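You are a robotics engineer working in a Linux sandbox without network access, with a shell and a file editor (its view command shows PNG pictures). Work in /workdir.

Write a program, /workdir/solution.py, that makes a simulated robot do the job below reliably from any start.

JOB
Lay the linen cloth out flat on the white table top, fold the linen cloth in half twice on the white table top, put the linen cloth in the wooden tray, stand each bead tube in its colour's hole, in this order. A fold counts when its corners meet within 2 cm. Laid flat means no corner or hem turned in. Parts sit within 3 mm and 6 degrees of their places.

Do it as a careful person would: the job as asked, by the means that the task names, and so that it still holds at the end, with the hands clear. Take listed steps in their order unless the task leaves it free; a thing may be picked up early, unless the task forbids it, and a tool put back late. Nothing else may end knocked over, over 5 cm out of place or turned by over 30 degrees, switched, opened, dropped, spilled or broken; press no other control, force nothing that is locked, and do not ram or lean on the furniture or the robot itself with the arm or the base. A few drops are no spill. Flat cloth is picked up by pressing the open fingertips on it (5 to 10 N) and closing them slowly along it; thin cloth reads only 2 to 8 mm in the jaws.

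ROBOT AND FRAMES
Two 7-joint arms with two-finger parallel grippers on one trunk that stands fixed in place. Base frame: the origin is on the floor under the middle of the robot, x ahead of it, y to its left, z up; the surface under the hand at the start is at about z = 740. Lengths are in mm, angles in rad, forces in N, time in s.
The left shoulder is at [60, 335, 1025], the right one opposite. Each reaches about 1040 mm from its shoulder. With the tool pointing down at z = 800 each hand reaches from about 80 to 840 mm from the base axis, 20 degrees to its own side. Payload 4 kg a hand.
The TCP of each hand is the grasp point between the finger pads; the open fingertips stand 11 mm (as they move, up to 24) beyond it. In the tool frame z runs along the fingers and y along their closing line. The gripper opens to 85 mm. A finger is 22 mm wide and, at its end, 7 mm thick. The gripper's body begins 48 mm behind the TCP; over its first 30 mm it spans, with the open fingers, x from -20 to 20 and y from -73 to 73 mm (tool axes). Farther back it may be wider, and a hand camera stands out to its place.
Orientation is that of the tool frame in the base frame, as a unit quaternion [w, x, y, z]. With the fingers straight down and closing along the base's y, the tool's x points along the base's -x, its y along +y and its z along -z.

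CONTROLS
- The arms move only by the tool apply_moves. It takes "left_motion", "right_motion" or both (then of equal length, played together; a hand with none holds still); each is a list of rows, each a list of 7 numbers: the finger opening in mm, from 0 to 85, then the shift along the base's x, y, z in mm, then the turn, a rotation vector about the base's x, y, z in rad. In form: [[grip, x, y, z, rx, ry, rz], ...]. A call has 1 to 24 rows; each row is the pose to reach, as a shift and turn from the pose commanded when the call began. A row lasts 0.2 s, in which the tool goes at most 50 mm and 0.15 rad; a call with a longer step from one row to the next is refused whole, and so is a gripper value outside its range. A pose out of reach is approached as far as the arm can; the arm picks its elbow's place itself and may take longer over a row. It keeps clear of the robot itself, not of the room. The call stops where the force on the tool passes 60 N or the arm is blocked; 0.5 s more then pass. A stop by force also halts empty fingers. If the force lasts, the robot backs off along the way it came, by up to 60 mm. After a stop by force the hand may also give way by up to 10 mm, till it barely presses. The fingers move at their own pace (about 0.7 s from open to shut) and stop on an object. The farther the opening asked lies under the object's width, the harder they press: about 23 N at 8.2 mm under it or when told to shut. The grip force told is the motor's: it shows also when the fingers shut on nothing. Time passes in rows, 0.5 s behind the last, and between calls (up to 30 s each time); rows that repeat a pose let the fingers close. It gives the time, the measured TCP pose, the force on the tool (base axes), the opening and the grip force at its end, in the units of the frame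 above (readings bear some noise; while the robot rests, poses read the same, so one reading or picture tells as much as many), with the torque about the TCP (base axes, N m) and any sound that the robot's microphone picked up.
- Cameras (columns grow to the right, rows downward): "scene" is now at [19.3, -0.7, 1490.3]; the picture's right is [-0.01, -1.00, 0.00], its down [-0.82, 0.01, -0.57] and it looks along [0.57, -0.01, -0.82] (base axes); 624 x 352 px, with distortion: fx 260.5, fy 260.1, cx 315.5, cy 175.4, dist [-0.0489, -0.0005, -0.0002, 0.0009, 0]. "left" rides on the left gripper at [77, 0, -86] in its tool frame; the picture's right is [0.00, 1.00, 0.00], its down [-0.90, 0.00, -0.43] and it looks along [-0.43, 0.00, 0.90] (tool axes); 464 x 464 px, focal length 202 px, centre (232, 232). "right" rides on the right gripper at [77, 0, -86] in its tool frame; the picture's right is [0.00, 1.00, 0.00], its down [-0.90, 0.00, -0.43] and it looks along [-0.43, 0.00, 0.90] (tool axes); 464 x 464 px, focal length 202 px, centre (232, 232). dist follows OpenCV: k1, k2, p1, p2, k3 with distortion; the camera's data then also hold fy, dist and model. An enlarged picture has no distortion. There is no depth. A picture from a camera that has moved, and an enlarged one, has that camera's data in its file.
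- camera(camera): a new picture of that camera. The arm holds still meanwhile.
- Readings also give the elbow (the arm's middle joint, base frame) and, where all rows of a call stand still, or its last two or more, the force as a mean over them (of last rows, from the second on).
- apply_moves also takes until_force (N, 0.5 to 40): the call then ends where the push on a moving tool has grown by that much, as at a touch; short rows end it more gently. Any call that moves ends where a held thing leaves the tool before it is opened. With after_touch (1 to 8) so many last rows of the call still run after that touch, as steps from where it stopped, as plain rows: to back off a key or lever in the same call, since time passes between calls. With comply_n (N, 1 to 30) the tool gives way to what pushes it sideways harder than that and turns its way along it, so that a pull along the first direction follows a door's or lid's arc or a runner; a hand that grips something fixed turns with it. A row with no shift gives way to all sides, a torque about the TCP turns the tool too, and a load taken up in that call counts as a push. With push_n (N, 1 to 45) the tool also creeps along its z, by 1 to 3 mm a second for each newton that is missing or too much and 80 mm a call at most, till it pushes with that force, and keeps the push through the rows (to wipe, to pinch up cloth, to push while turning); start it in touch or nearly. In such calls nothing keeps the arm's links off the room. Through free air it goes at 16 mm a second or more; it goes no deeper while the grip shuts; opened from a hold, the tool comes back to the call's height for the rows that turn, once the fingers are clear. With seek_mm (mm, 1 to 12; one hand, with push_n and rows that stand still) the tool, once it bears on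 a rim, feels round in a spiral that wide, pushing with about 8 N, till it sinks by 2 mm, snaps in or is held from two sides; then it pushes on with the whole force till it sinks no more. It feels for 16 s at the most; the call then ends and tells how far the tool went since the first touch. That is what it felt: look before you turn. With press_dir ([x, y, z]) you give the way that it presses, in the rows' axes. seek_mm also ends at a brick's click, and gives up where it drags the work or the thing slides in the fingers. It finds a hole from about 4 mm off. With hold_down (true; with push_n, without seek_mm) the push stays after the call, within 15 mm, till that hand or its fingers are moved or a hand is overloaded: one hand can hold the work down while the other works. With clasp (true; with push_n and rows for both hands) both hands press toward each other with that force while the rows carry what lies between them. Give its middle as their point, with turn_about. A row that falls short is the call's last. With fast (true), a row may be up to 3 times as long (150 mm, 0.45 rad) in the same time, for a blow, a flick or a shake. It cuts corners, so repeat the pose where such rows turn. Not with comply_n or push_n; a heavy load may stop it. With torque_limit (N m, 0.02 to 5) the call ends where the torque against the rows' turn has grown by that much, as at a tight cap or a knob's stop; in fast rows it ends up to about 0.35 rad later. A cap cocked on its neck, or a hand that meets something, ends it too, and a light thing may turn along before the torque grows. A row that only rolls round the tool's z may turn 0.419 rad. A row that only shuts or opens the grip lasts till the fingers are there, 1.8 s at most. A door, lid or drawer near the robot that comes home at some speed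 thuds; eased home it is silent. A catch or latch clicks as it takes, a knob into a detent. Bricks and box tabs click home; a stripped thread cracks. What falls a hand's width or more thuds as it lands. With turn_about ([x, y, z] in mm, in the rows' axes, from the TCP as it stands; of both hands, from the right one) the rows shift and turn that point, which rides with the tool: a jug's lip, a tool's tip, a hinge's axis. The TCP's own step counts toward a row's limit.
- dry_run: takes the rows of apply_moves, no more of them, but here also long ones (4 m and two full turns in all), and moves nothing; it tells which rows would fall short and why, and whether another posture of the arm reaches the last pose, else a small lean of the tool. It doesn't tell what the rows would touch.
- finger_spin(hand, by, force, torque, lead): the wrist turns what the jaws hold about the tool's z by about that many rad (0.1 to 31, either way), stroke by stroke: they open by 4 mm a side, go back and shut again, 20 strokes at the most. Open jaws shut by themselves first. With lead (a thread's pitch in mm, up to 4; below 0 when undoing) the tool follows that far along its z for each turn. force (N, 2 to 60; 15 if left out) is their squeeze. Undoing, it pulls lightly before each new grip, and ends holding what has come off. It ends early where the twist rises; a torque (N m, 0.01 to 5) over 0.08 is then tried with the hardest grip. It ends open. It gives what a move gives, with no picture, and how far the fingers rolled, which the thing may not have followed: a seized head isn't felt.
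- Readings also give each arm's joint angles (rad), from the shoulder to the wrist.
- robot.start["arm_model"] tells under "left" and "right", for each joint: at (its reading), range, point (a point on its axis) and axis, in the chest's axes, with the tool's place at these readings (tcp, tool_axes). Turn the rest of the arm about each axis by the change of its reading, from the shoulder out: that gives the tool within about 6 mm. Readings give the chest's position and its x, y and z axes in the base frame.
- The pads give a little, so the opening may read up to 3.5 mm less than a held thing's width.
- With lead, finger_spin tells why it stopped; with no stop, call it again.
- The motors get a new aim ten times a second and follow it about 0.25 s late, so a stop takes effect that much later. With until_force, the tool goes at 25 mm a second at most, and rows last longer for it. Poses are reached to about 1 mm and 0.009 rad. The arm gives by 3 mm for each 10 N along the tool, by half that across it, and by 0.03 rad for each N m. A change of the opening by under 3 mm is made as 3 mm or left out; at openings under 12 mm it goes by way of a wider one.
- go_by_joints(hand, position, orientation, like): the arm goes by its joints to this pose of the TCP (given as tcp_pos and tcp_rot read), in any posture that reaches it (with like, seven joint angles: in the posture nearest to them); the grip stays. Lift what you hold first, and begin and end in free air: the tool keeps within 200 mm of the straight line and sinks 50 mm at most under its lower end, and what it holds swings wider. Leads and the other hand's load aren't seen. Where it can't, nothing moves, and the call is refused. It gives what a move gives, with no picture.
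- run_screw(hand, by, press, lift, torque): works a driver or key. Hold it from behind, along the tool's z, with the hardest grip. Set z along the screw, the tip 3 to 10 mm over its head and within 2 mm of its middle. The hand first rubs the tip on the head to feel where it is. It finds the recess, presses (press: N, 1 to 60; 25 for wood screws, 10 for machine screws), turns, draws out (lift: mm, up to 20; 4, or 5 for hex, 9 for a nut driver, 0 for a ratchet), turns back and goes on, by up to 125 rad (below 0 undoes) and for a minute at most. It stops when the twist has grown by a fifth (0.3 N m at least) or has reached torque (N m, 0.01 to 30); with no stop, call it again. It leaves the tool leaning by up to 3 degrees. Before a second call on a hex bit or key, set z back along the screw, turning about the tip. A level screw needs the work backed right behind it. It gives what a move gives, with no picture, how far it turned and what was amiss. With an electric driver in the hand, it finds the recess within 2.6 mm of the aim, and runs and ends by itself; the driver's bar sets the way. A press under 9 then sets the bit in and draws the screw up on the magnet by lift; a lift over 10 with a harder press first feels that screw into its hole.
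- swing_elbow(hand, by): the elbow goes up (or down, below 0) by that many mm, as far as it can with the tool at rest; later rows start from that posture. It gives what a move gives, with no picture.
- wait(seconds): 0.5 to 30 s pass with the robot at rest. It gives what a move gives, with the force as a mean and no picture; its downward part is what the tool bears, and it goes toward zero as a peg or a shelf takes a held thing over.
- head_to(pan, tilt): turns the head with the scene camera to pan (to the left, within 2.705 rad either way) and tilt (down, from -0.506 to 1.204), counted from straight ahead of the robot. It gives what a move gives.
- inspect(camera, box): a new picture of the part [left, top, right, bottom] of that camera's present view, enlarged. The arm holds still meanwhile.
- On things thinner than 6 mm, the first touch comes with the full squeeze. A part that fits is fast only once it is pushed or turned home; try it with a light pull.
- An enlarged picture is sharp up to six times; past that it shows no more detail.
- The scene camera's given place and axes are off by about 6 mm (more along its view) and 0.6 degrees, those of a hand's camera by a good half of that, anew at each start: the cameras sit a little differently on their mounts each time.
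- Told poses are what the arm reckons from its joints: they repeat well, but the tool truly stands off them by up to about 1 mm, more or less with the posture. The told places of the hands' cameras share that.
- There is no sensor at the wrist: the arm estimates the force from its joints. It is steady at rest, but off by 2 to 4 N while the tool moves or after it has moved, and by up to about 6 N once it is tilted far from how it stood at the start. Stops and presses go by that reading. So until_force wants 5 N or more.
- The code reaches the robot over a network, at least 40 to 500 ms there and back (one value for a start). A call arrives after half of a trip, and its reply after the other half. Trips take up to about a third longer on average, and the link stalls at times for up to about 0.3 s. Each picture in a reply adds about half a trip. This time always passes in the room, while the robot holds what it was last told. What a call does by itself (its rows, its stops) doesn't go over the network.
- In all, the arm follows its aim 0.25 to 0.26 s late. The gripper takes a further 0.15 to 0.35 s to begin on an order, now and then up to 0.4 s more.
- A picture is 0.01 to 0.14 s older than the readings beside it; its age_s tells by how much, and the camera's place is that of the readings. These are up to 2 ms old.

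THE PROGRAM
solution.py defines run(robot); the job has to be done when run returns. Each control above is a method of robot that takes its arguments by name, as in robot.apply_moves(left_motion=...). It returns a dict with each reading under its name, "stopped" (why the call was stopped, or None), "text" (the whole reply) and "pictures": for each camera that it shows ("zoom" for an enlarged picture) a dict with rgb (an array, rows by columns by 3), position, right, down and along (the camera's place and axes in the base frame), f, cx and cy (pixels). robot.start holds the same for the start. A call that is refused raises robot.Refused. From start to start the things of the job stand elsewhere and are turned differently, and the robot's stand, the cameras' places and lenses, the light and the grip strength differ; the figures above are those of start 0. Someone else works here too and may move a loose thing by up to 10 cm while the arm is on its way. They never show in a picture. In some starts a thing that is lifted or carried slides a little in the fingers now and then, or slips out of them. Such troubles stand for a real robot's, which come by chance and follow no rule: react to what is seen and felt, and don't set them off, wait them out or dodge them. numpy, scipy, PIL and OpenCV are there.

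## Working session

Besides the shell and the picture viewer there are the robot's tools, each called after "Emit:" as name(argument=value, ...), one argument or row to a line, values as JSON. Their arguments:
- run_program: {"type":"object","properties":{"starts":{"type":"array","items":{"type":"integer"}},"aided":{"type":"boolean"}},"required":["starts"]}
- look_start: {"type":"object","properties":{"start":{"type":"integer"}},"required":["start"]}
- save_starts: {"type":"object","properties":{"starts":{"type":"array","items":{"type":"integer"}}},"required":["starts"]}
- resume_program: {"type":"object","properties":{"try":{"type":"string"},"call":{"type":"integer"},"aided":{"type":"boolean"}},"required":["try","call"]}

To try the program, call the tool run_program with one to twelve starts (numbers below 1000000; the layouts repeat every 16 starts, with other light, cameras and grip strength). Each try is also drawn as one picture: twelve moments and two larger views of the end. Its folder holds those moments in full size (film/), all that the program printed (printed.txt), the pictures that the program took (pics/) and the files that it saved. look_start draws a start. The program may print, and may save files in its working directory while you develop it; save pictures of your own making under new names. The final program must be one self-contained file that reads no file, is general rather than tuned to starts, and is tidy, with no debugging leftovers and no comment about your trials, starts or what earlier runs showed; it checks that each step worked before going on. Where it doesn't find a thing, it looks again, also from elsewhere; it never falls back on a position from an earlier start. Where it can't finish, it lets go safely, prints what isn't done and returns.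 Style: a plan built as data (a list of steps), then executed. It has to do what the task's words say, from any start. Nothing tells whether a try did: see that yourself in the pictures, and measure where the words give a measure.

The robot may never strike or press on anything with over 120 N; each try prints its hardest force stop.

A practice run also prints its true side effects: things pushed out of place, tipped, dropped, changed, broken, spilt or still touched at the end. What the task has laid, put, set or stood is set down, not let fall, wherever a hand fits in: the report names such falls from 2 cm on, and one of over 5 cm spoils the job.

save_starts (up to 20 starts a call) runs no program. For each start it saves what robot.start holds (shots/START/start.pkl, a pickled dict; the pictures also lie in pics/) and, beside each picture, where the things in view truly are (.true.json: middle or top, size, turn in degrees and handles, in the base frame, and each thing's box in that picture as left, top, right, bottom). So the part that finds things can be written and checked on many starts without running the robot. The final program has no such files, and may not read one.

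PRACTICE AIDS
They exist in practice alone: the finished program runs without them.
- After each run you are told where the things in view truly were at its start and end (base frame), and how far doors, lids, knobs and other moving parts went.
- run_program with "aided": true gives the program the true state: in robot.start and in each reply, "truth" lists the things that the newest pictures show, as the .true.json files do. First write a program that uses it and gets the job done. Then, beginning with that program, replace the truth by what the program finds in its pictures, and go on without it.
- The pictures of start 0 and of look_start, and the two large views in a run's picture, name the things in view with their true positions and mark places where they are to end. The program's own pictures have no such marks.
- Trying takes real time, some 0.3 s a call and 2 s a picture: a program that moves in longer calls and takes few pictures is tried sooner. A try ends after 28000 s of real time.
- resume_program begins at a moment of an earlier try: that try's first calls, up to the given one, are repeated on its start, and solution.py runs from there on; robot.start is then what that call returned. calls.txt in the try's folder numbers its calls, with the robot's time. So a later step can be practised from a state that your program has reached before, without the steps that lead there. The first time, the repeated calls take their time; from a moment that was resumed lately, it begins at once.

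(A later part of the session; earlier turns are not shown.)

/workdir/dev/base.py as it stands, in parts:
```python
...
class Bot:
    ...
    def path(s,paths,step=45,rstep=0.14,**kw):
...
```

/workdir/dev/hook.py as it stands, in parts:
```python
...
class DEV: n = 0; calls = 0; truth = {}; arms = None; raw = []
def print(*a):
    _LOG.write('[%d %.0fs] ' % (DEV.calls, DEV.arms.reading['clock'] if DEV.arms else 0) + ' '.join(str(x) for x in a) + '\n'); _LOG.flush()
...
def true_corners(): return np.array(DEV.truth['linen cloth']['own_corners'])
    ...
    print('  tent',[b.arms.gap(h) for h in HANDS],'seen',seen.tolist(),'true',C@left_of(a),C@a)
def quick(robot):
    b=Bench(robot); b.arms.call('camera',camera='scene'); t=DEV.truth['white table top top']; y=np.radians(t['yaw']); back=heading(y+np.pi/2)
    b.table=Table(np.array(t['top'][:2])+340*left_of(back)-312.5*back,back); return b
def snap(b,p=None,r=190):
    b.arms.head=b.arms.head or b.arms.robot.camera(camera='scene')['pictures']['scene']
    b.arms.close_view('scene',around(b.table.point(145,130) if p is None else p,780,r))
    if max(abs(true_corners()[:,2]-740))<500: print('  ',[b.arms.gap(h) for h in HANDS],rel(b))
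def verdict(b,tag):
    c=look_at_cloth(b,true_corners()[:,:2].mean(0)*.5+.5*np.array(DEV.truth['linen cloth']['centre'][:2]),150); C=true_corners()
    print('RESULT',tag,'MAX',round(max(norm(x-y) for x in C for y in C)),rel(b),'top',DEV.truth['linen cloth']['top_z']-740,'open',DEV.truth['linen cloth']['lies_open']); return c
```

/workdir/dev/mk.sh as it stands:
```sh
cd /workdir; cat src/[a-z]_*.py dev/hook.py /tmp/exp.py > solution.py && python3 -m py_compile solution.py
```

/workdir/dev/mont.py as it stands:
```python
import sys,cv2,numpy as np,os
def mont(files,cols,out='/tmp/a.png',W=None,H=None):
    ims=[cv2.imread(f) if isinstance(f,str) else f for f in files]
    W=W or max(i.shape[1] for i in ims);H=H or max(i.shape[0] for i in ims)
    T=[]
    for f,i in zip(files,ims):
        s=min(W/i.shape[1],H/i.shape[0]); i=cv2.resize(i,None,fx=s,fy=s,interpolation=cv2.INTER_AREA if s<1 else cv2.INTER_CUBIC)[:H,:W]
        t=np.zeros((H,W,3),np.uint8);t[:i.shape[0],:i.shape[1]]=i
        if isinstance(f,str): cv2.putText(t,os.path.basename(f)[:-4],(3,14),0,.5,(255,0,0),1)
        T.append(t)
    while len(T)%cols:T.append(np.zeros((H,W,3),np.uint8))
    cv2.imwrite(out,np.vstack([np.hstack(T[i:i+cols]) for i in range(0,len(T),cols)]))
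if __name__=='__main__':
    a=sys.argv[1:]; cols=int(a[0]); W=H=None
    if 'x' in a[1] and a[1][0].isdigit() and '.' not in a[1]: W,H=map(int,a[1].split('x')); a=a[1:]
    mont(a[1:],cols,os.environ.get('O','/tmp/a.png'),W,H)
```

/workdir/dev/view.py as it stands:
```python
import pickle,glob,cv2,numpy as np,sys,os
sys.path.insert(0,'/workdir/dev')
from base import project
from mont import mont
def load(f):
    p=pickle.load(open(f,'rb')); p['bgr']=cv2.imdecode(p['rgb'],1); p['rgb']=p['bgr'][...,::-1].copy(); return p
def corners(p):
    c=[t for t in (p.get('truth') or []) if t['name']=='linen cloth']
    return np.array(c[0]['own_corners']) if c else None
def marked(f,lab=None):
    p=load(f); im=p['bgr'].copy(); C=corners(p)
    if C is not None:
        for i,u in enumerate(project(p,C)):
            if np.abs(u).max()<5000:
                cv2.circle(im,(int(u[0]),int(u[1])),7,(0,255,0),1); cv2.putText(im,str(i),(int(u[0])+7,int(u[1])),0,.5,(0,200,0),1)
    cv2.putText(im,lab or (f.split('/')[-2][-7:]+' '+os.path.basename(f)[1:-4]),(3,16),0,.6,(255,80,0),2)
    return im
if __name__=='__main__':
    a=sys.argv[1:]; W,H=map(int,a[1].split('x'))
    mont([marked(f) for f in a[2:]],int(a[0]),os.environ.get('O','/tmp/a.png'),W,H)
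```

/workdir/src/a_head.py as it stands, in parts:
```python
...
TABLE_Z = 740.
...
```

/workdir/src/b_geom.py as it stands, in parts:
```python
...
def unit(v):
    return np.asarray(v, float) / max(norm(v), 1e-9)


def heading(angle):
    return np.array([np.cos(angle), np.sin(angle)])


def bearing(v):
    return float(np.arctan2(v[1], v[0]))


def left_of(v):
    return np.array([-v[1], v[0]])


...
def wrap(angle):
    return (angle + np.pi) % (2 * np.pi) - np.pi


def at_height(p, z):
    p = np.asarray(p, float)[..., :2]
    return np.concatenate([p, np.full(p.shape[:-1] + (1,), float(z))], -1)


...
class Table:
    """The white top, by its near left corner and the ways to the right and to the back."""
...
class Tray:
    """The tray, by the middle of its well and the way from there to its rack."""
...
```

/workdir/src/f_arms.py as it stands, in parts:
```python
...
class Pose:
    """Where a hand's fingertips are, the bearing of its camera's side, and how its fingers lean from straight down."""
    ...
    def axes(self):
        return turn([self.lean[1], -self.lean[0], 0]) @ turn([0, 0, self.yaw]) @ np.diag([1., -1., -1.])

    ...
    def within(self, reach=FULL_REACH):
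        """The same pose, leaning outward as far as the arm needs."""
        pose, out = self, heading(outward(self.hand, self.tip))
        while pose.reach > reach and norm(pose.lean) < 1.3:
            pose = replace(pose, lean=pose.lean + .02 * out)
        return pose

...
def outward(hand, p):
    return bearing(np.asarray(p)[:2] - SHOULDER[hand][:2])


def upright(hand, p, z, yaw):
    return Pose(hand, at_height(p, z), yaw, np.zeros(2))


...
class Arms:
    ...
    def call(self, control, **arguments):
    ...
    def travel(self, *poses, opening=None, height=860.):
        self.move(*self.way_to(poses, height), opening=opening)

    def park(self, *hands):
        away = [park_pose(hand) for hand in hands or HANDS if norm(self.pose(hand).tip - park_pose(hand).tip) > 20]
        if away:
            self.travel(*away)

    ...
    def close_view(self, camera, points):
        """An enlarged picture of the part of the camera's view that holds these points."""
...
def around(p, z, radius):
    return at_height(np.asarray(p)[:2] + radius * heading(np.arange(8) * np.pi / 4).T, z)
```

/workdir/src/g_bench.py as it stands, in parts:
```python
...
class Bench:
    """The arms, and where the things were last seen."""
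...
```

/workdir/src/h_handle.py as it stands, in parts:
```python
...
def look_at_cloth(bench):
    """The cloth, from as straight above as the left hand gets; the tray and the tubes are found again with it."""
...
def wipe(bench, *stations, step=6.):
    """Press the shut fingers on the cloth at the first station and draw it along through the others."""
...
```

```bash
cd /workdir; cat runs/030_start1/log.txt | cut -c1-170; grep -v -E "pinched|span|stroke" runs/030_start4/log.txt | cut -c1-170
```

```text
[0 0s] STEP find the white table top
[3 13s] STEP calibrate the right hand's camera
[10 27s] STEP calibrate the head's camera
[15 34s] STEP calibrate the left hand's camera
[22 51s] STEP measure the table
[24 55s] STEP lay the cloth flat
[28 62s] STATE area 0.3 open 0.31  [[82, 115, 36], [172, 166, 1], [223, 156, 1], [90, 277, 1]]
[31 71s] cap pink (array([0.4, 0.9]), 12.1)
[42 91s] STATE area 0.3 open 0.31  [[82, 115, 36], [172, 166, 1], [223, 156, 1], [90, 277, 1]]
[43 91s]   ACT away l c3@1 a92 l0.92 lean0.0 r c2@1 a78 l0.49 lean0.0 L179
[49 105s] pinched [('left', 1.9), ('right', 1.9)]
[52 114s] span 197 [1.9, 1.9]
[60 133s] STATE area 0.55 open 0.57  [[77, 73, 1], [256, 208, 5], [281, 321, 1], [40, 337, 4]]
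[61 133s]   ACT toward l c3@2 a71 l0.38 lean0.0 r c0@2 a90 l0.98 lean0.3 L264
[62 142s] SHORT ['right hand out of reach, approached as far as the arm can: row 23 (row 23: the arm would meet the other arm; short by 31.0 mm and 0.035 rad)']
[62 142s] TROUBLE the right hand fell short of its aim
[67 156s] STATE area 0.55 open 0.57  [[77, 73, 1], [256, 208, 5], [281, 321, 1], [40, 337, 4]]
[68 156s]   ACT toward l c3@1 a71 l0.40 lean0.0 r c0@2 a90 l0.98 lean0.3 L264
[74 172s] pinched [('left', 8.4), ('right', 1.9)]
[76 178s] span 215 [2.3, 1.9]
[83 195s] STATE area 0.87 open 0.87 it is not spread out [[289, 23, 2], [261, 286, 5], [-9, 253, 3], [39, 11, 17]]
[83 195s]   stroke left [241.1 262.1] 44
[86 205s]   stroke left [ 14.5 233.1] 45
[89 214s]   stroke left [265.9  44.7] 34
[96 230s] STATE area 0.94 open 0.95 FLAT [[329, 63, 1], [285, 329, 5], [18, 292, 1], [61, 34, 1]]
[96 230s] STEP fold the cloth in half
[100 248s] pinched [('left', 3.0), ('right', 2.3)]
[103 249s]   tent [2.7, 2.3] seen [[88.0, 79.5], [84.0, 86.0]] true [-88.1  85.3  91.7 -76.6] [ 134.1  131.1 -138.  -135.2]
[106 257s] Could not fold the cloth in half: the ridge did not run along the cloth's middle.
[108 266s] STEP lay the cloth flat
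[111 270s] STATE area 0.77 open 0.77  [[317, 68, 1], [272, 322, 5], [24, 253, 2], [51, 70, 1]]
[112 270s]   ACT away l c2@2 a90 l0.98 lean0.0 r c1@1 a89 l1.00 lean0.3 L257
[118 284s] pinched [('left', 1.9), ('right', 1.5)]
[120 289s] span 213 [1.9, 1.5]
[127 306s] STATE area 0.87 open 0.89 it is not spread out [[303, 62, 1], [290, 326, 3], [37, 324, 1], [31, 63, 1]]
[127 306s]   stroke left [ 58.  298.3] 20
[130 314s]   stroke left [268.7 303.4] 20
[133 321s]   stroke left [55.2 84.9] 16
[136 329s]   stroke left [280.3  84. ] 12
[143 344s] STATE area 0.95 open 0.95 FLAT [[306, 61, 1], [300, 336, 4], [29, 331, 1], [30, 67, 1]]
[143 344s] STEP fold the cloth in half
[147 362s] pinched [('left', 2.3), ('right', 2.3)]
[150 363s]   tent [2.3, 2.3] seen [[82.0, 83.0], [82.0, 86.5]] true [-85.5  89.5  86.8 -82.2] [ 135.9  133.6 -136.4 -137.1]
[158 385s] STATE area 0.45 open 0.46  [[297, 47, 1], [299, 54, 1], [23, 53, 5], [23, 53, 6]]
[158 385s]   frame [273.4 128.3 278.4 123.1] fill 1.00 skew 1.3 {'10': 7, '32': 1}
[158 385s] STEP fold the cloth in half again
[158 385s]   frame [273.4 128.3 278.4 123.1] fill 1.00 skew 1.3 {'10': 7, '32': 1}
[162 403s] pinched [('left', 2.7), ('right', 4.2)]
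[164 404s]   tent [2.7, 4.2] seen [[90.0, 93.5]] true [ 83.   85.  -89.9 -87.9] [85.6 79.6 67.1 67.1]
[172 428s] STATE area 0.24 open 0.24  [[251, 56, 5], [235, 49, 3], [231, 48, 7], [226, 49, 7]]
[172 428s]   frame [139.7 141.3 129.2 134.6] fill 1.00 skew 7.1 {'10': 18, '20': 22, '21': 6, '30': 26, '31': 10, '32': 5}
[172 428s] STEP put the cloth in the tray
[172 428s]   frame [139.7 141.3 129.2 134.6] fill 1.00 skew 7.1 {'10': 18, '20': 22, '21': 6, '30': 26, '31': 10, '32': 5}
[172 428s]   carry right [0. 0.] twist 0.7 1.0449850755399045e-16
[177 449s] pinched [('right', 2.7)]
[179 455s]   aloft {'10': 15, '20': 36, '21': 24, '30': 44, '31': 30, '32': 13}
[180 455s]   tray moved 0.4660671008864368
[187 474s] STATE area 0.25 open 0.25  [[526, 81, 11], [511, 79, 12], [508, 87, 14], [495, 83, 12]]
[187 474s]   in tray 6.79618658841251 1.0135475335430852 [3.  3.3] {'10': 15, '20': 19, '21': 9, '30': 31, '31': 16, '32': 14} 777.0
[187 474s] STEP stand the orange tube in its hole
[191 485s] cap orange (array([0.4, 0.4]), 12.09)
[196 493s] ring [-0.1  0.7]
[198 497s] down [ 0.4 -0.4  0.1]
[201 499s] cap orange (array([ 0.7, -0.3]), 12.15)
[201 499s] STEP stand the green tube in its hole
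[205 508s] cap green (array([ 0.6, -0.2]), 11.97)
[210 516s] ring [-0.1  0.4]
[212 520s] down [ 0.2 -0.1  0. ]
[215 522s] cap green (array([ 0.1, -0.4]), 12.03)
[215 522s] STEP stand the blue tube in its hole
[219 532s] cap blue (array([0.4, 0.2]), 12.08)
[224 541s] ring [-0.1  0.1]
[226 545s] down [-0.  -0.3  0.5]
[229 548s] cap blue (array([ 0.8, -0.3]), 12.08)
[229 548s] STEP stand the pink tube in its hole
[233 558s] cap pink (array([ 0.4, -0. ]), 12.11)
[238 568s] ring [-0.1  0.2]
[240 572s] down [0.3 0.  0.1]
[243 574s] cap pink (array([0.8, 0. ]), 12.14)
[243 574s] STEP take the hands clear
[244 578s] All steps are done.
[0 0s] STEP find the white table top
[3 12s] STEP calibrate the right hand's camera
[10 26s] STEP calibrate the head's camera
[15 32s] STEP calibrate the left hand's camera
[22 48s] STEP measure the table
[24 52s] STEP lay the cloth flat
[28 60s] STATE area 0.23 open 0.23  [[164, 131, 22], [213, 195, 1], [260, 158, 1], [158, 299, 1]]
[28 60s]   ACT kite l c2@2 a83 l0.60 lean0.0 L0
[42 102s] STATE area 0.37 open 0.39  [[176, 90, 1], [111, 249, 2], [149, 426, 14], [236, 199, 1]]
[43 102s]   ACT away l c2@6 a72 l0.17 lean0.1 r c3@2 a97 l0.60 lean0.0 L247
[59 142s] STATE area 0.79 open 0.79  [[283, 66, 1], [33, 118, 1], [35, 315, 6], [285, 326, 5]]
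[60 142s]   ACT away l c3@1 a72 l0.33 lean0.0 r c0@3 a86 l0.99 lean0.0 L257
[76 182s] STATE area 0.82 open 0.83 it is not spread out [[273, 325, 16], [272, 58, 1], [5, 92, 6], [33, 312, 18]]
[92 219s] STATE area 0.89 open 0.9 it is not spread out [[289, 339, 5], [263, 64, 1], [-2, 112, 9], [45, 340, 19]]
[93 219s]   ACT away l c0@1 a81 l0.87 lean0.0 r c1@2 a92 l0.92 lean0.0 L273
[109 260s] STATE area 0.88 open 0.89 it is not spread out [[25, 318, 11], [283, 328, 12], [304, 70, 5], [47, 85, 21]]
[110 260s]   ACT away l c1@3 a81 l0.87 lean0.0 r c2@0 a87 l0.64 lean0.0 L260
[116 277s] STOPPED stopped in row 2 (right hand): the held thing left the tool; the commanded pose is now the measured one
[116 277s] TROUBLE what was held has left the fingers
[123 294s] STATE area 0.88 open 0.89 it is not spread out [[36, 332, 6], [286, 333, 1], [315, 86, 9], [61, 88, 21]]
[124 294s]   ACT away l c0@1 a77 l0.35 lean0.0 r c1@8 a62 l0.06 lean0.3 L257
[139 334s] STATE area 0.74 open 0.75  [[22, 319, 16], [270, 322, 1], [287, 154, 1], [60, 73, 9]]
[140 334s]   ACT toward l c3@5 a79 l0.24 lean0.0 r c2@37 a92 l0.94 lean0.0 L255
[155 374s] STATE area 0.77 open 0.77  [[34, 269, 4], [263, 198, 9], [278, 51, 1], [27, 33, 1]]
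[156 374s]   ACT away l c0@1 a82 l0.89 lean0.0 r c1@30 a166 l0.00 lean0.0 L248
[174 418s] STATE area 0.66 open 0.66  [[42, 325, 14], [276, 310, 1], [283, 183, 1], [80, 94, 1]]
[175 418s]   ACT toward l c0@4 a37 l0.00 lean0.0 r c3@8 a98 l0.27 lean0.2 L246
[190 455s] STATE area 0.69 open 0.7  [[34, 13, 13], [86, 255, 14], [211, 274, 1], [257, 24, 1]]
[191 455s]   ACT away l c2@34 a108 l0.20 lean0.0 r c3@9 a82 l0.91 lean0.0 L272
[207 496s] STATE area 0.73 open 0.75  [[272, 85, 10], [48, 156, 3], [23, 296, 5], [279, 295, 4]]
[208 496s]   ACT away l c3@18 a72 l0.20 lean0.0 r c0@1 a82 l0.91 lean0.0 L228
[224 539s] STATE area 0.64 open 0.65  [[259, 324, 11], [201, 102, 9], [60, 93, 13], [57, 333, 10]]
[225 539s]   ACT away l c0@4 a61 l0.09 lean0.0 r c1@35 a119 l0.01 lean0.0 L264
[241 577s] STATE area 0.7 open 0.71  [[24, 316, 15], [264, 302, 6], [314, 164, 1], [61, 95, 1]]
[242 577s]   ACT toward l c3@9 a94 l0.32 lean0.0 r c2@21 a87 l0.51 lean0.0 L269
[257 614s] STATE area 0.77 open 0.78  [[14, 260, 9], [250, 211, 4], [274, 53, 1], [26, 30, 1]]
[258 614s]   ACT toward l c3@5 a68 l0.08 lean0.0 r c2@21 a85 l0.97 lean0.0 L259
[273 653s] STATE area 0.74 open 0.76  [[30, 259, 7], [259, 196, 3], [275, 38, 19], [29, 36, 4]]
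[274 653s]   ACT toward l c3@12 a57 l0.02 lean0.0 r c2@18 a58 l0.04 lean0.0 L266
[285 682s] Could not lay the cloth flat: the cloth does not lie flat.
[287 689s] STEP lay the cloth flat
[290 694s] STATE area 0.7 open 0.71  [[35, 258, 7], [264, 188, 3], [279, 34, 21], [26, 50, 1]]
[291 694s]   ACT away l c0@1 a80 l0.84 lean0.0 r c1@38 a125 l0.01 lean0.0 L277
[307 734s] STATE area 0.69 open 0.7  [[26, 321, 17], [257, 283, 1], [322, 153, 1], [60, 94, 1]]
[308 734s]   ACT toward l c3@10 a78 l0.37 lean0.0 r c2@9 a99 l0.41 lean0.0 L278
[323 771s] STATE area 0.72 open 0.73  [[12, 257, 8], [244, 205, 2], [271, 46, 1], [28, 26, 1]]
[324 771s] dry left hand would fall short: row 4 (row 4: the arm would meet the other arm; short by 241.0 mm and 0.0 rad; another posture of the arm reaches the last pose
right hand would fall short: row 3 (row 3: the arm would meet the other a
[325 771s]   ACT away l c0@2 a77 l0.69 lean0.0 r c1@42 a124 l0.01 lean0.0 L280
[341 807s] STATE area 0.69 open 0.69  [[23, 316, 18], [274, 286, 5], [321, 159, 1], [67, 83, 1]]
[342 807s]   ACT toward l c3@8 a82 l0.71 lean0.0 r c2@12 a91 l0.97 lean0.0 L275
[357 847s] STATE area 0.73 open 0.74  [[23, 269, 11], [250, 205, 1], [280, 66, 3], [33, 22, 1]]
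[358 847s]   ACT toward l c3@15 a56 l0.00 lean0.0 r c2@32 a67 l0.17 lean0.0 L261
[373 886s] STATE area 0.7 open 0.72  [[34, 267, 8], [256, 198, 1], [274, 61, 1], [36, 41, 1]]
[374 886s]   ACT away l c3@17 a51 l0.00 lean0.0 r c0@1 a84 l0.96 lean0.4 L244
[390 929s] STATE area 0.77 open 0.78  [[279, 325, 9], [234, 96, 1], [68, 60, 1], [47, 309, 0]]
[391 929s]   ACT away l c2@23 a76 l0.51 lean0.0 r c3@18 a59 l0.05 lean0.6 L272
[406 971s] STATE area 0.66 open 0.67  [[292, 100, 4], [62, 140, 2], [40, 300, 1], [288, 291, 1]]
[407 971s]   ACT away l c2@19 a30 l0.00 lean0.0 r c3@17 a73 l0.20 lean0.2 L252
[422 1015s] STATE area 0.7 open 0.71  [[298, 84, 3], [69, 150, 1], [50, 293, 1], [302, 296, 1]]
[423 1015s]   ACT toward l c1@42 a120 l0.02 lean0.0 r c0@2 a81 l0.86 lean0.0 L278
[438 1052s] STATE area 0.72 open 0.73  [[284, 29, 15], [54, 49, 6], [-6, 178, 0], [248, 255, 1]]
[439 1052s]   ACT away l c2@23 a88 l0.97 lean0.0 r c3@12 a70 l0.24 lean0.2 L276
[457 1094s] STATE area 0.68 open 0.69  [[304, 120, 5], [68, 151, 1], [23, 311, 1], [271, 292, 1]]
[458 1094s]   ACT toward l c1@39 a123 l0.01 lean0.0 r c0@1 a80 l0.81 lean0.0 L275
[473 1132s] STATE area 0.74 open 0.75  [[279, 24, 16], [44, 41, 1], [-13, 184, 1], [242, 263, 1]]
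[474 1132s]   ACT away l c2@21 a85 l0.97 lean0.0 r c3@9 a72 l0.33 lean0.1 L277
[489 1167s] STATE area 0.73 open 0.74  [[273, 87, 4], [46, 153, 1], [14, 310, 1], [276, 321, 1]]
[490 1167s] dry left hand would fall short: row 4 (row 4: the arm would meet the other arm; short by 204.0 mm and 0.035 rad; another posture of the arm reaches the last p
right hand would fall short: row 3, 4 (row 3: the arm would meet the ot
[491 1167s]   ACT toward l c0@2 a84 l0.96 lean0.0 r c3@12 a66 l0.08 lean0.4 L244
[506 1202s] STATE area 0.79 open 0.8  [[36, 20, 17], [70, 250, 1], [242, 293, 1], [247, 27, 1]]
[507 1202s] dry left hand would fall short: row 3 (row 3: the arm would meet the other arm; short by 11.0 mm and 0.017 rad; another posture of the arm reaches the last po
right hand would fall short: row 3 (row 3: the arm would meet the other 
[508 1202s]   ACT toward l c3@19 a80 l0.82 lean0.0 r c2@22 a81 l0.83 lean0.3 L275
[523 1242s] STATE area 0.79 open 0.81  [[22, 265, 5], [256, 212, 1], [290, 49, 1], [32, 32, 1]]
[524 1242s] dry right hand would fall short: row 3 (row 3: the arm would meet the other arm; short by 64.0 mm and 0.017 rad; another posture of the arm reaches the last p
[525 1242s]   ACT away l c3@11 a92 l0.35 lean0.0 r c0@1 a84 l0.96 lean0.5 L243
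[540 1278s] STATE area 0.81 open 0.81 it is not spread out [[270, 330, 11], [210, 102, 1], [42, 77, 1], [48, 335, 1]]
[541 1278s]   ACT away l c2@24 a97 l0.43 lean0.0 r c3@13 a86 l0.38 lean0.6 L261
[555 1321s] Could not lay the cloth flat: the cloth does not lie flat.
[557 1330s] Not done: lay the cloth flat; fold the cloth in half; fold the cloth in half again; put the cloth in the tray; stand the orange tube in its hole; stand the gr
```

```bash
cd /workdir && for r in runs/030_* runs/020_*; do echo $r $(stat -c %y $r/solution.py | cut -c12-19) $(stat -c %y $(ls $r/d*.pkl | head -1) | cut -c12-19) $(stat -c %y $(ls $r/d*.pkl | tail -1) | cut -c12-19) $(tail -1 $r/log.txt | cut -c1-14); done; grep -v -E "pinched|span|dry" runs/030_start0/log.txt | cut -c1-130 | head -48; python3 dev/view.py 6 300x300 $(ls runs/030_start4/d*look_at_cloth.pkl | head -18)
```

```text
runs/030_start0 05:47:29 05:47:45 06:54:01 [535 1458s] No
runs/030_start1 05:47:30 05:47:45 06:07:21 [244 578s] All
runs/030_start4 05:47:30 05:47:42 06:50:08 [557 1330s] No
runs/020_start0 04:12:06 04:12:27 04:29:00 [76 210s] TROU
runs/020_start1 04:13:16 04:13:36 04:27:08 [69 179s] TROU
runs/020_start10 04:13:23 04:13:41 04:28:31 [73 187s] TROU
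runs/020_start11 04:13:16 04:13:42 04:17:10 [26 73s] TROUB
runs/020_start13 04:12:07 04:12:27 04:24:52 [57 166s] STAT
runs/020_start2 04:12:02 04:12:23 04:25:48 [52 152s] TROU
runs/020_start3 04:12:03 04:12:24 04:29:08 [73 190s] TROU
runs/020_start4 04:12:07 04:12:27 04:30:11 [74 199s] TROU
runs/020_start5 04:13:15 04:13:35 04:28:25 [77 197s] TROU
runs/020_start6 04:12:05 04:12:26 04:31:36 [72 192s] TROU
runs/020_start8 04:13:17 04:13:37 04:29:59 [74 211s] TROU
runs/020_start9 04:13:18 04:13:39 04:20:38 [38 109s] TROU
[0 0s] STEP find the white table top
[3 12s] STEP calibrate the right hand's camera
[10 27s] STEP calibrate the head's camera
[15 35s] STEP calibrate the left hand's camera
[22 50s] STEP measure the table
[24 54s] STEP lay the cloth flat
[28 63s] STATE area 0.34 open 0.34  [[96, 181, 5], [164, 215, 2], [269, 198, 26], [121, 363, 1]]
right hand would fall short: row 4 (row 4: the arm would meet the other
[30 63s]   ACT away l c0@37 a106 l0.11 lean0.1 r c3@1 a90 l0.98 lean0.8 L202
[45 110s] STATE area 0.46 open 0.46  [[94, 356, 27], [34, 257, 11], [185, 100, 1], [226, 288, 1]]
[46 110s]   ACT toward l c2@1 a87 l1.00 lean0.0 r c3@39 a104 l0.18 lean0.3 L210
[61 150s] STATE area 0.63 open 0.63  [[281, 201, 2], [127, 277, 8], [64, 26, 17], [244, 48, 1]]
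[62 150s]   ACT away l c2@6 a19 l0.00 lean0.0 r c1@1 a95 l0.81 lean0.7 L264
[77 195s] STATE area 0.78 open 0.79  [[306, 58, 8], [297, 319, 5], [54, 323, 19], [111, 109, 1]]
[78 195s]   ACT away l c1@2 a64 l0.08 lean0.3 r c0@1 a86 l0.99 lean0.1 L263
[93 242s] STATE area 0.71 open 0.72  [[283, 303, 18], [54, 324, 7], [22, 114, 1], [253, 115, 2]]
[94 242s]   ACT toward l c3@39 a138 l0.00 lean0.0 r c0@13 a109 l0.10 lean0.3 L240
[109 289s] STATE area 0.79 open 0.8  [[284, 37, 20], [255, 273, 1], [-7, 220, 1], [79, 35, 0]]
[110 289s]   ACT away l c1@3 a62 l0.07 lean0.1 r c0@12 a113 l0.05 lean0.2 L250
[114 299s] STOPPED stopped in row 3 (left hand): the arm was blocked (arm near the other arm); the commanded pose is now the measu
[114 299s] TROUBLE a move was stopped: stopped in row 3 (left hand): the arm was blocked (arm near the other arm); the commanded p
[115 302s] SHORT ['left hand out of reach, approached as far as the arm can: row 10 (row 10: the arm would meet the other arm; sho
[120 318s] STATE area 0.79 open 0.8  [[284, 37, 20], [255, 273, 1], [-7, 220, 1], [79, 35, 0]]
[121 318s]   ACT away l c2@2 a78 l0.32 lean0.3 r c1@4 a62 l0.08 lean0.5 L264
[136 362s] STATE area 0.85 open 0.86 it is not spread out [[280, 73, 23], [293, 317, 1], [44, 321, 26], [70, 102, 1]]
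[137 362s]   ACT away l c2@11 a15 l0.00 lean0.5 r c1@3 a75 l0.34 lean0.3 L256
[142 376s] STOPPED stopped in row 6 (left hand): the held thing left the tool; the commanded pose is now the measured one
[142 376s] TROUBLE what was held has left the fingers
[149 395s] STATE area 0.85 open 0.86 it is not spread out [[279, 74, 23], [295, 317, 1], [44, 321, 26], [70, 102, 1]]
[150 395s]   ACT away l c2@10 a18 l0.00 lean0.5 r c1@4 a82 l0.57 lean0.4 L258
[165 436s] STATE area 0.82 open 0.81 it is not spread out [[293, 78, 23], [293, 323, 1], [56, 325, 15], [80, 99, 1]]
right hand would fall short: row 4 (row 4: the arm would meet the other 
right hand would fall short: row 4 (row 4: the arm would meet the other 
[168 436s]   ACT toward l c0@15 a132 l0.00 lean0.0 r c1@2 a55 l0.02 lean0.3 L257
[183 479s] STATE area 0.79 open 0.81  [[38, 18, 14], [291, 22, 1], [291, 280, 4], [75, 218, 1]]
right hand would fall short: row 3, 4 (row 3: the arm would meet the othe
[185 479s]   ACT toward l c1@2 a78 l0.61 lean0.0 r c2@3 a76 l0.63 lean0.3 L256
[200 518s] STATE area 0.86 open 0.87 it is not spread out [[23, 257, 21], [38, 12, 1], [291, 15, 8], [242, 244, 1]]
[201 518s]   ACT toward l c0@10 a84 l0.84 lean0.4 r c1@0 a64 l0.04 lean0.9 L249
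[218 568s] STATE area 0.88 open 0.89 it is not spread out [[53, 33, 20], [292, 27, 15], [307, 290, 5], [77, 245, 1]]
right hand would fall short: row 3 (row 3: the arm would meet the other
[220 568s]   ACT toward l c1@1 a87 l0.51 lean0.0 r c2@2 a74 l0.46 lean0.4 L263
[235 615s] STATE area 0.79 open 0.79  [[31, 223, 19], [33, 20, 2], [289, 19, 4], [235, 244, 1]]
right hand would fall short: row 4 (row 4: the arm would meet the other 
[237 615s]   ACT toward l c1@2 a77 l0.34 lean0.0 r c2@2 a68 l0.12 lean0.2 L256
[252 660s] STATE area 0.8 open 0.81 it is not spread out [[34, 254, 20], [46, 23, 1], [296, 16, 8], [249, 243, 1]]
[253 660s]   ACT away l c0@9 a86 l0.48 lean0.4 r c3@42 a127 l0.00 lean0.3 L266
[268 703s] STATE area 0.7 open 0.71  [[53, 320, 19], [63, 106, 7], [333, 145, 1], [257, 294, 1]]
```

View /tmp/a.png

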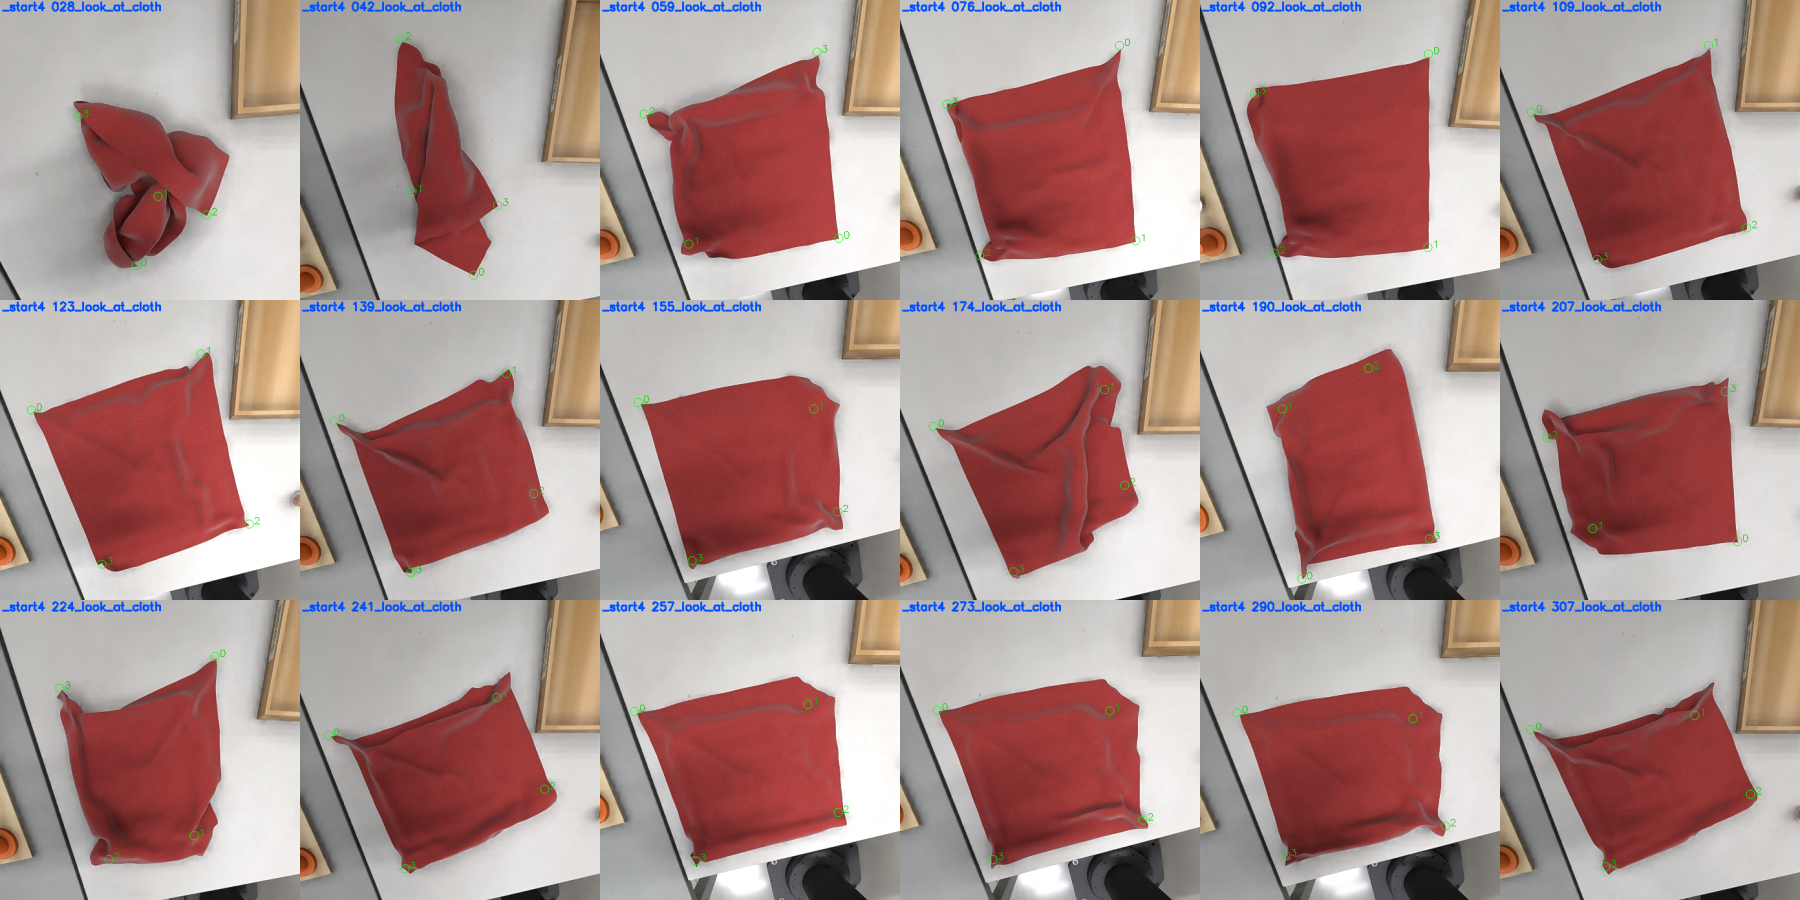

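```bash
cd /workdir && ls runs/030_start4/d*take_corners.pkl | head -20 | tr '\n' ' '; python3 dev/view.py 5 370x370 $(ls runs/030_start4/d*take_corners.pkl | head -15)
```

```text
runs/030_start4/d030_take_corners.pkl runs/030_start4/d045_take_corners.pkl runs/030_start4/d046_take_corners.pkl runs/030_start4/d062_take_corners.pkl runs/030_start4/d063_take_corners.pkl runs/030_start4/d095_take_corners.pkl runs/030_start4/d096_take_corners.pkl runs/030_start4/d112_take_corners.pkl runs/030_start4/d113_take_corners.pkl runs/030_start4/d126_take_corners.pkl runs/030_start4/d127_take_corners.pkl runs/030_start4/d142_take_corners.pkl runs/030_start4/d143_take_corners.pkl runs/030_start4/d158_take_corners.pkl runs/030_start4/d159_take_corners.pkl runs/030_start4/d177_take_corners.pkl runs/030_start4/d178_take_corners.pkl runs/030_start4/d193_take_corners.pkl runs/030_start4/d194_take_corners.pkl runs/030_start4/d210_take_corners.pkl 
```

View /tmp/a.png

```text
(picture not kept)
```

```bash
cd /workdir && grep -E "pinched|span" runs/030_start4/log.txt | head -24 | cut -c1-80 | paste - - ; python3 - <<'EOF'
import sys; sys.path.insert(0,'dev')
from view import *
ims=[]
for n in ('059','076','092','109','123','257'):
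    p=load(f'runs/030_start4/d{n}_look_at_cloth.pkl'); ims.append(cv2.convertScaleAbs(p['bgr'],alpha=1.5))
print(ims[0].shape); mont(ims,3,'/tmp/b.png',620,620)
EOF
```

```text
[33 78s] pinched [('left', 2.0)]	[49 117s] pinched [('left', 2.3), ('right', 2.0)]
[51 123s] span 202 [2.3, 2.0]	[66 159s] pinched [('left', 2.3), ('right', 2.0)]
[68 164s] span 212 [2.3, 2.0]	[99 237s] pinched [('left', 2.3), ('right', 2.3)]
[101 242s] span 215 [2.0, 2.0]	[130 312s] pinched [('left', 2.0), ('right', 1.7)]
[132 318s] span 213 [2.0, 1.7]	[146 352s] pinched [('left', 2.0), ('right', 2.9)]
[148 358s] span 213 [2.0, 2.9]	[162 389s] pinched [('left', 2.0), ('right', 0.0)]
[165 396s] pinched [('right', 1.7)]	[167 400s] span 185 [2.0, 1.7]
[181 433s] pinched [('left', 2.0), ('right', 2.0)]	[183 438s] span 210 [2.0, 2.0]
[197 472s] pinched [('left', 2.0), ('right', 2.3)]	[199 478s] span 214 [2.0, 2.3]
[214 514s] pinched [('left', 2.3), ('right', 2.0)]	[216 520s] span 180 [2.3, 2.0]
[231 553s] pinched [('left', 2.0), ('right', 2.9)]	[233 560s] span 213 [2.0, 2.9]
[248 594s] pinched [('left', 2.3), ('right', 2.9)]	[250 598s] span 214 [2.0, 2.9]
(464, 464, 3)
```

View /tmp/b.png

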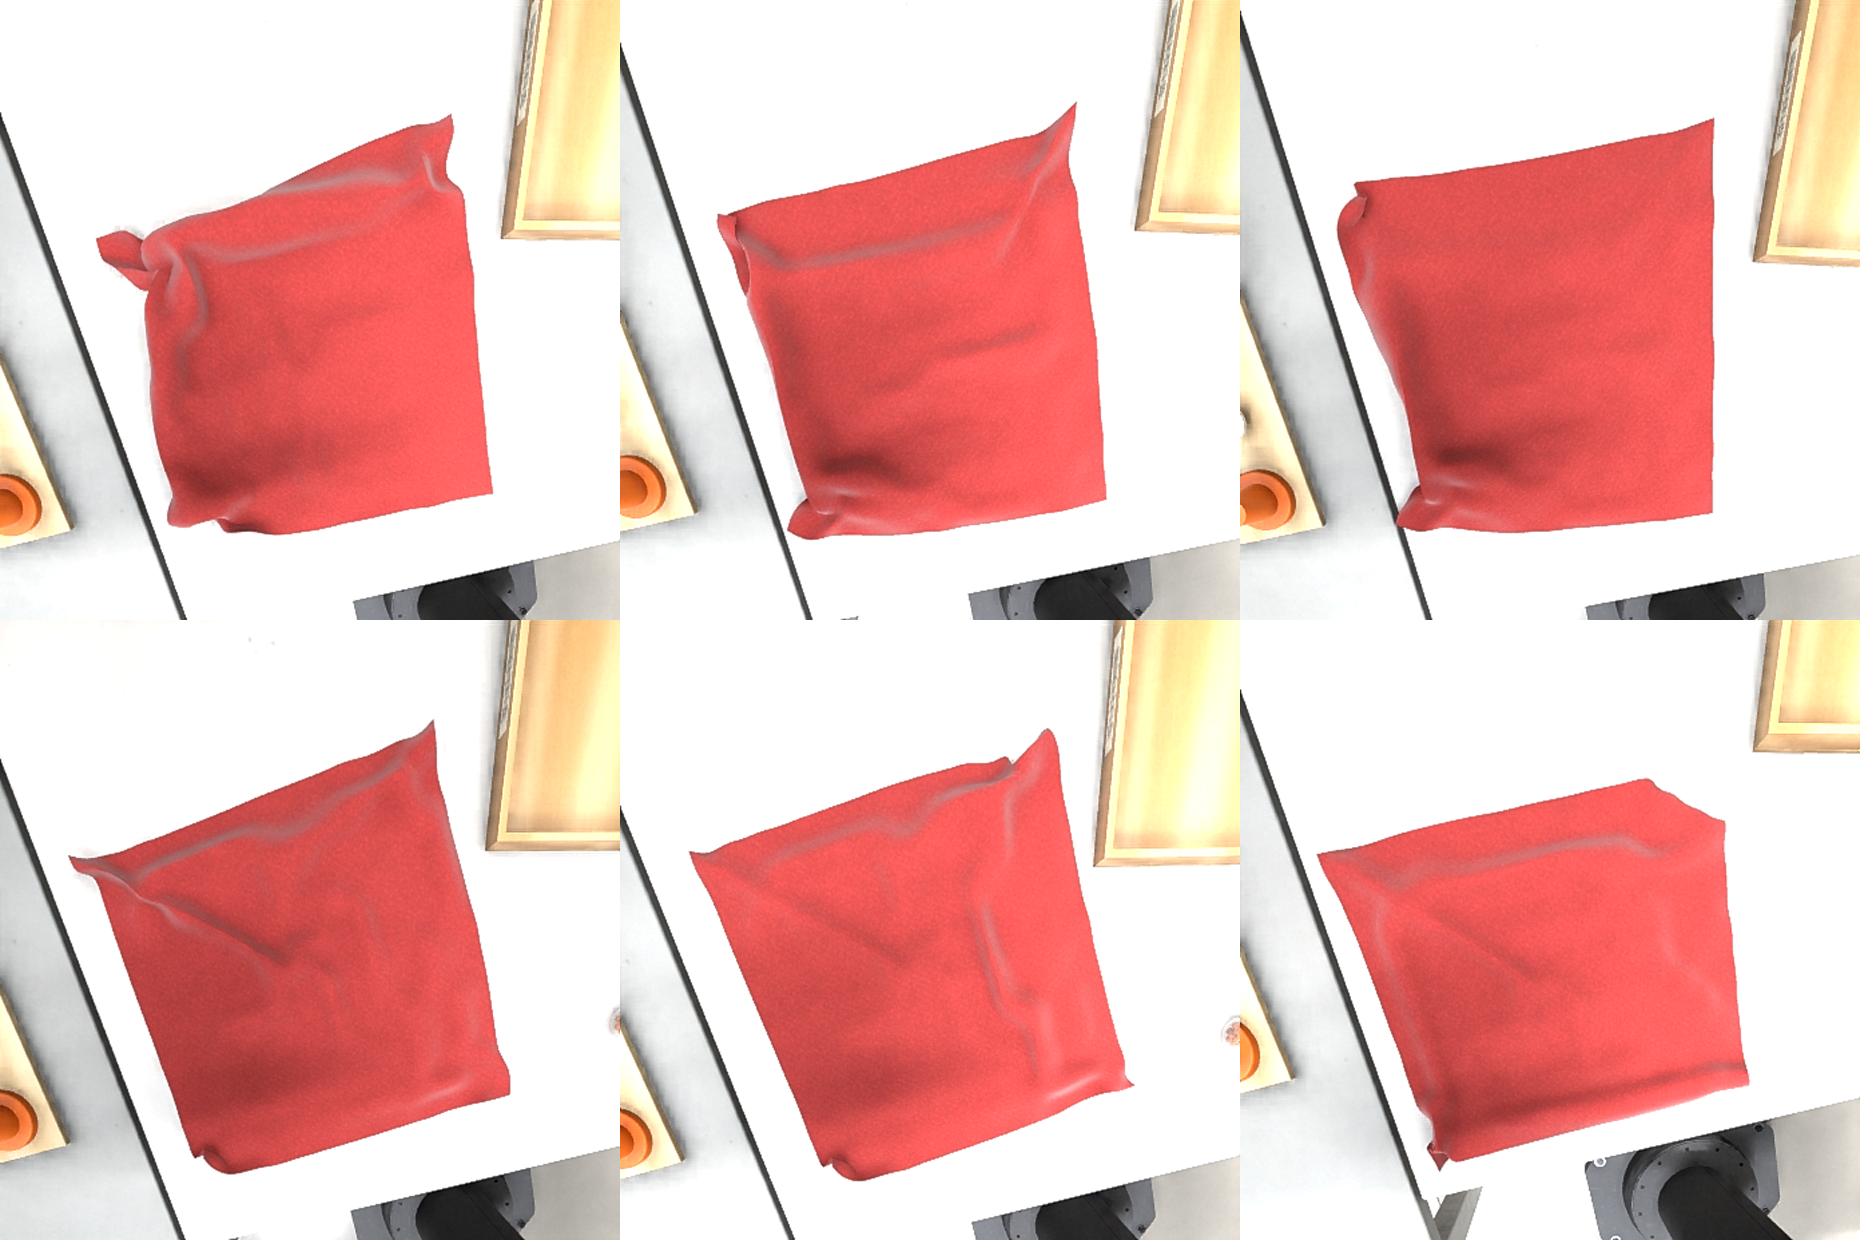

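```bash
cd /workdir && sed -n '90,94p' runs/030_start4/calls.txt | cut -c1-150; python3 - <<'EOF'
f='/workdir/dev/hook.py'; s=open(f).read()
i=s.index('def quick('); j=s.index('def snap')
s=s[:i]+'''def quick(robot):
    b=Bench(robot); b.arms.call('camera',camera='scene'); t=DEV.truth['white table top top']; y=np.radians(t['yaw']); back=heading(y+np.pi/2)
    b.table=Table(np.array(t['top'][:2])+340*left_of(back)-312.5*back,back)
    top=np.array(DEV.truth['wooden tray top']['top'][:2]); c=DEV.truth['wooden tray']; mid=np.array(c['centre'][:2])
    u=max((heading(np.radians(c['yaw'])+k*np.pi/2) for k in range(4)),key=lambda u:u@(mid-top)); b.tray=Tray((top+mid-25*u)/2,u); b.to_fold=back
    return b
def peek(b,p,hand='left',yaw=None,lean=.9,r=45):
    yaw=outward(hand,p) if yaw is None else yaw
    pose=Pose(hand,at_height(p,750),yaw,lean*heading(yaw)); pose=replace(pose,tip=pose.tip-pose.axes@[40,0,110])
    b.arms.travel(pose,opening=85,height=820); b.arms.close_view(hand,around(p,750,r))
'''+s[j:]
open(f,'w').write(s)
EOF
cat > /tmp/exp.py <<'EOF'
def run(robot):
    b=quick(robot); arms=b.arms; T=b.table
    C=true_corners()[:,:2]; arms.park('right')
    for k in (3,2):
        peek(b,C[k],lean=.7); peek(b,C[k],yaw=outward('left',C[k])+(-1.2 if k==3 else 1.3),lean=.6)
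    for i,j in ((3,1),(2,0)):
        C=true_corners()[:,:2]; u=unit(C[j]-C[i])
        def at(h,p): return upright(h,p,TABLE_Z,bearing(u)+(0 if h=='left' else np.pi)+np.pi/2*(1 if abs(wrap(bearing(u)+(0 if h=='left' else np.pi)+np.pi/2-outward(h,p)))<1.57 else -1)).within(700)
        wipe(b,[at('left',C[i]+75*u),at('right',C[j]-75*u)],[at('left',C[i]-15*u),at('right',C[j]+10*u)])
        look_at_cloth(b)
    C=true_corners()[:,:2]
    for k in (3,2): peek(b,C[k],lean=.7)
EOF
sh dev/mk.sh
```

```text
90 214.2 s inspect
91 218.8 s apply_moves
92 218.8 s inspect
93 219.7 s dry_run
94 225.4 s apply_moves
```

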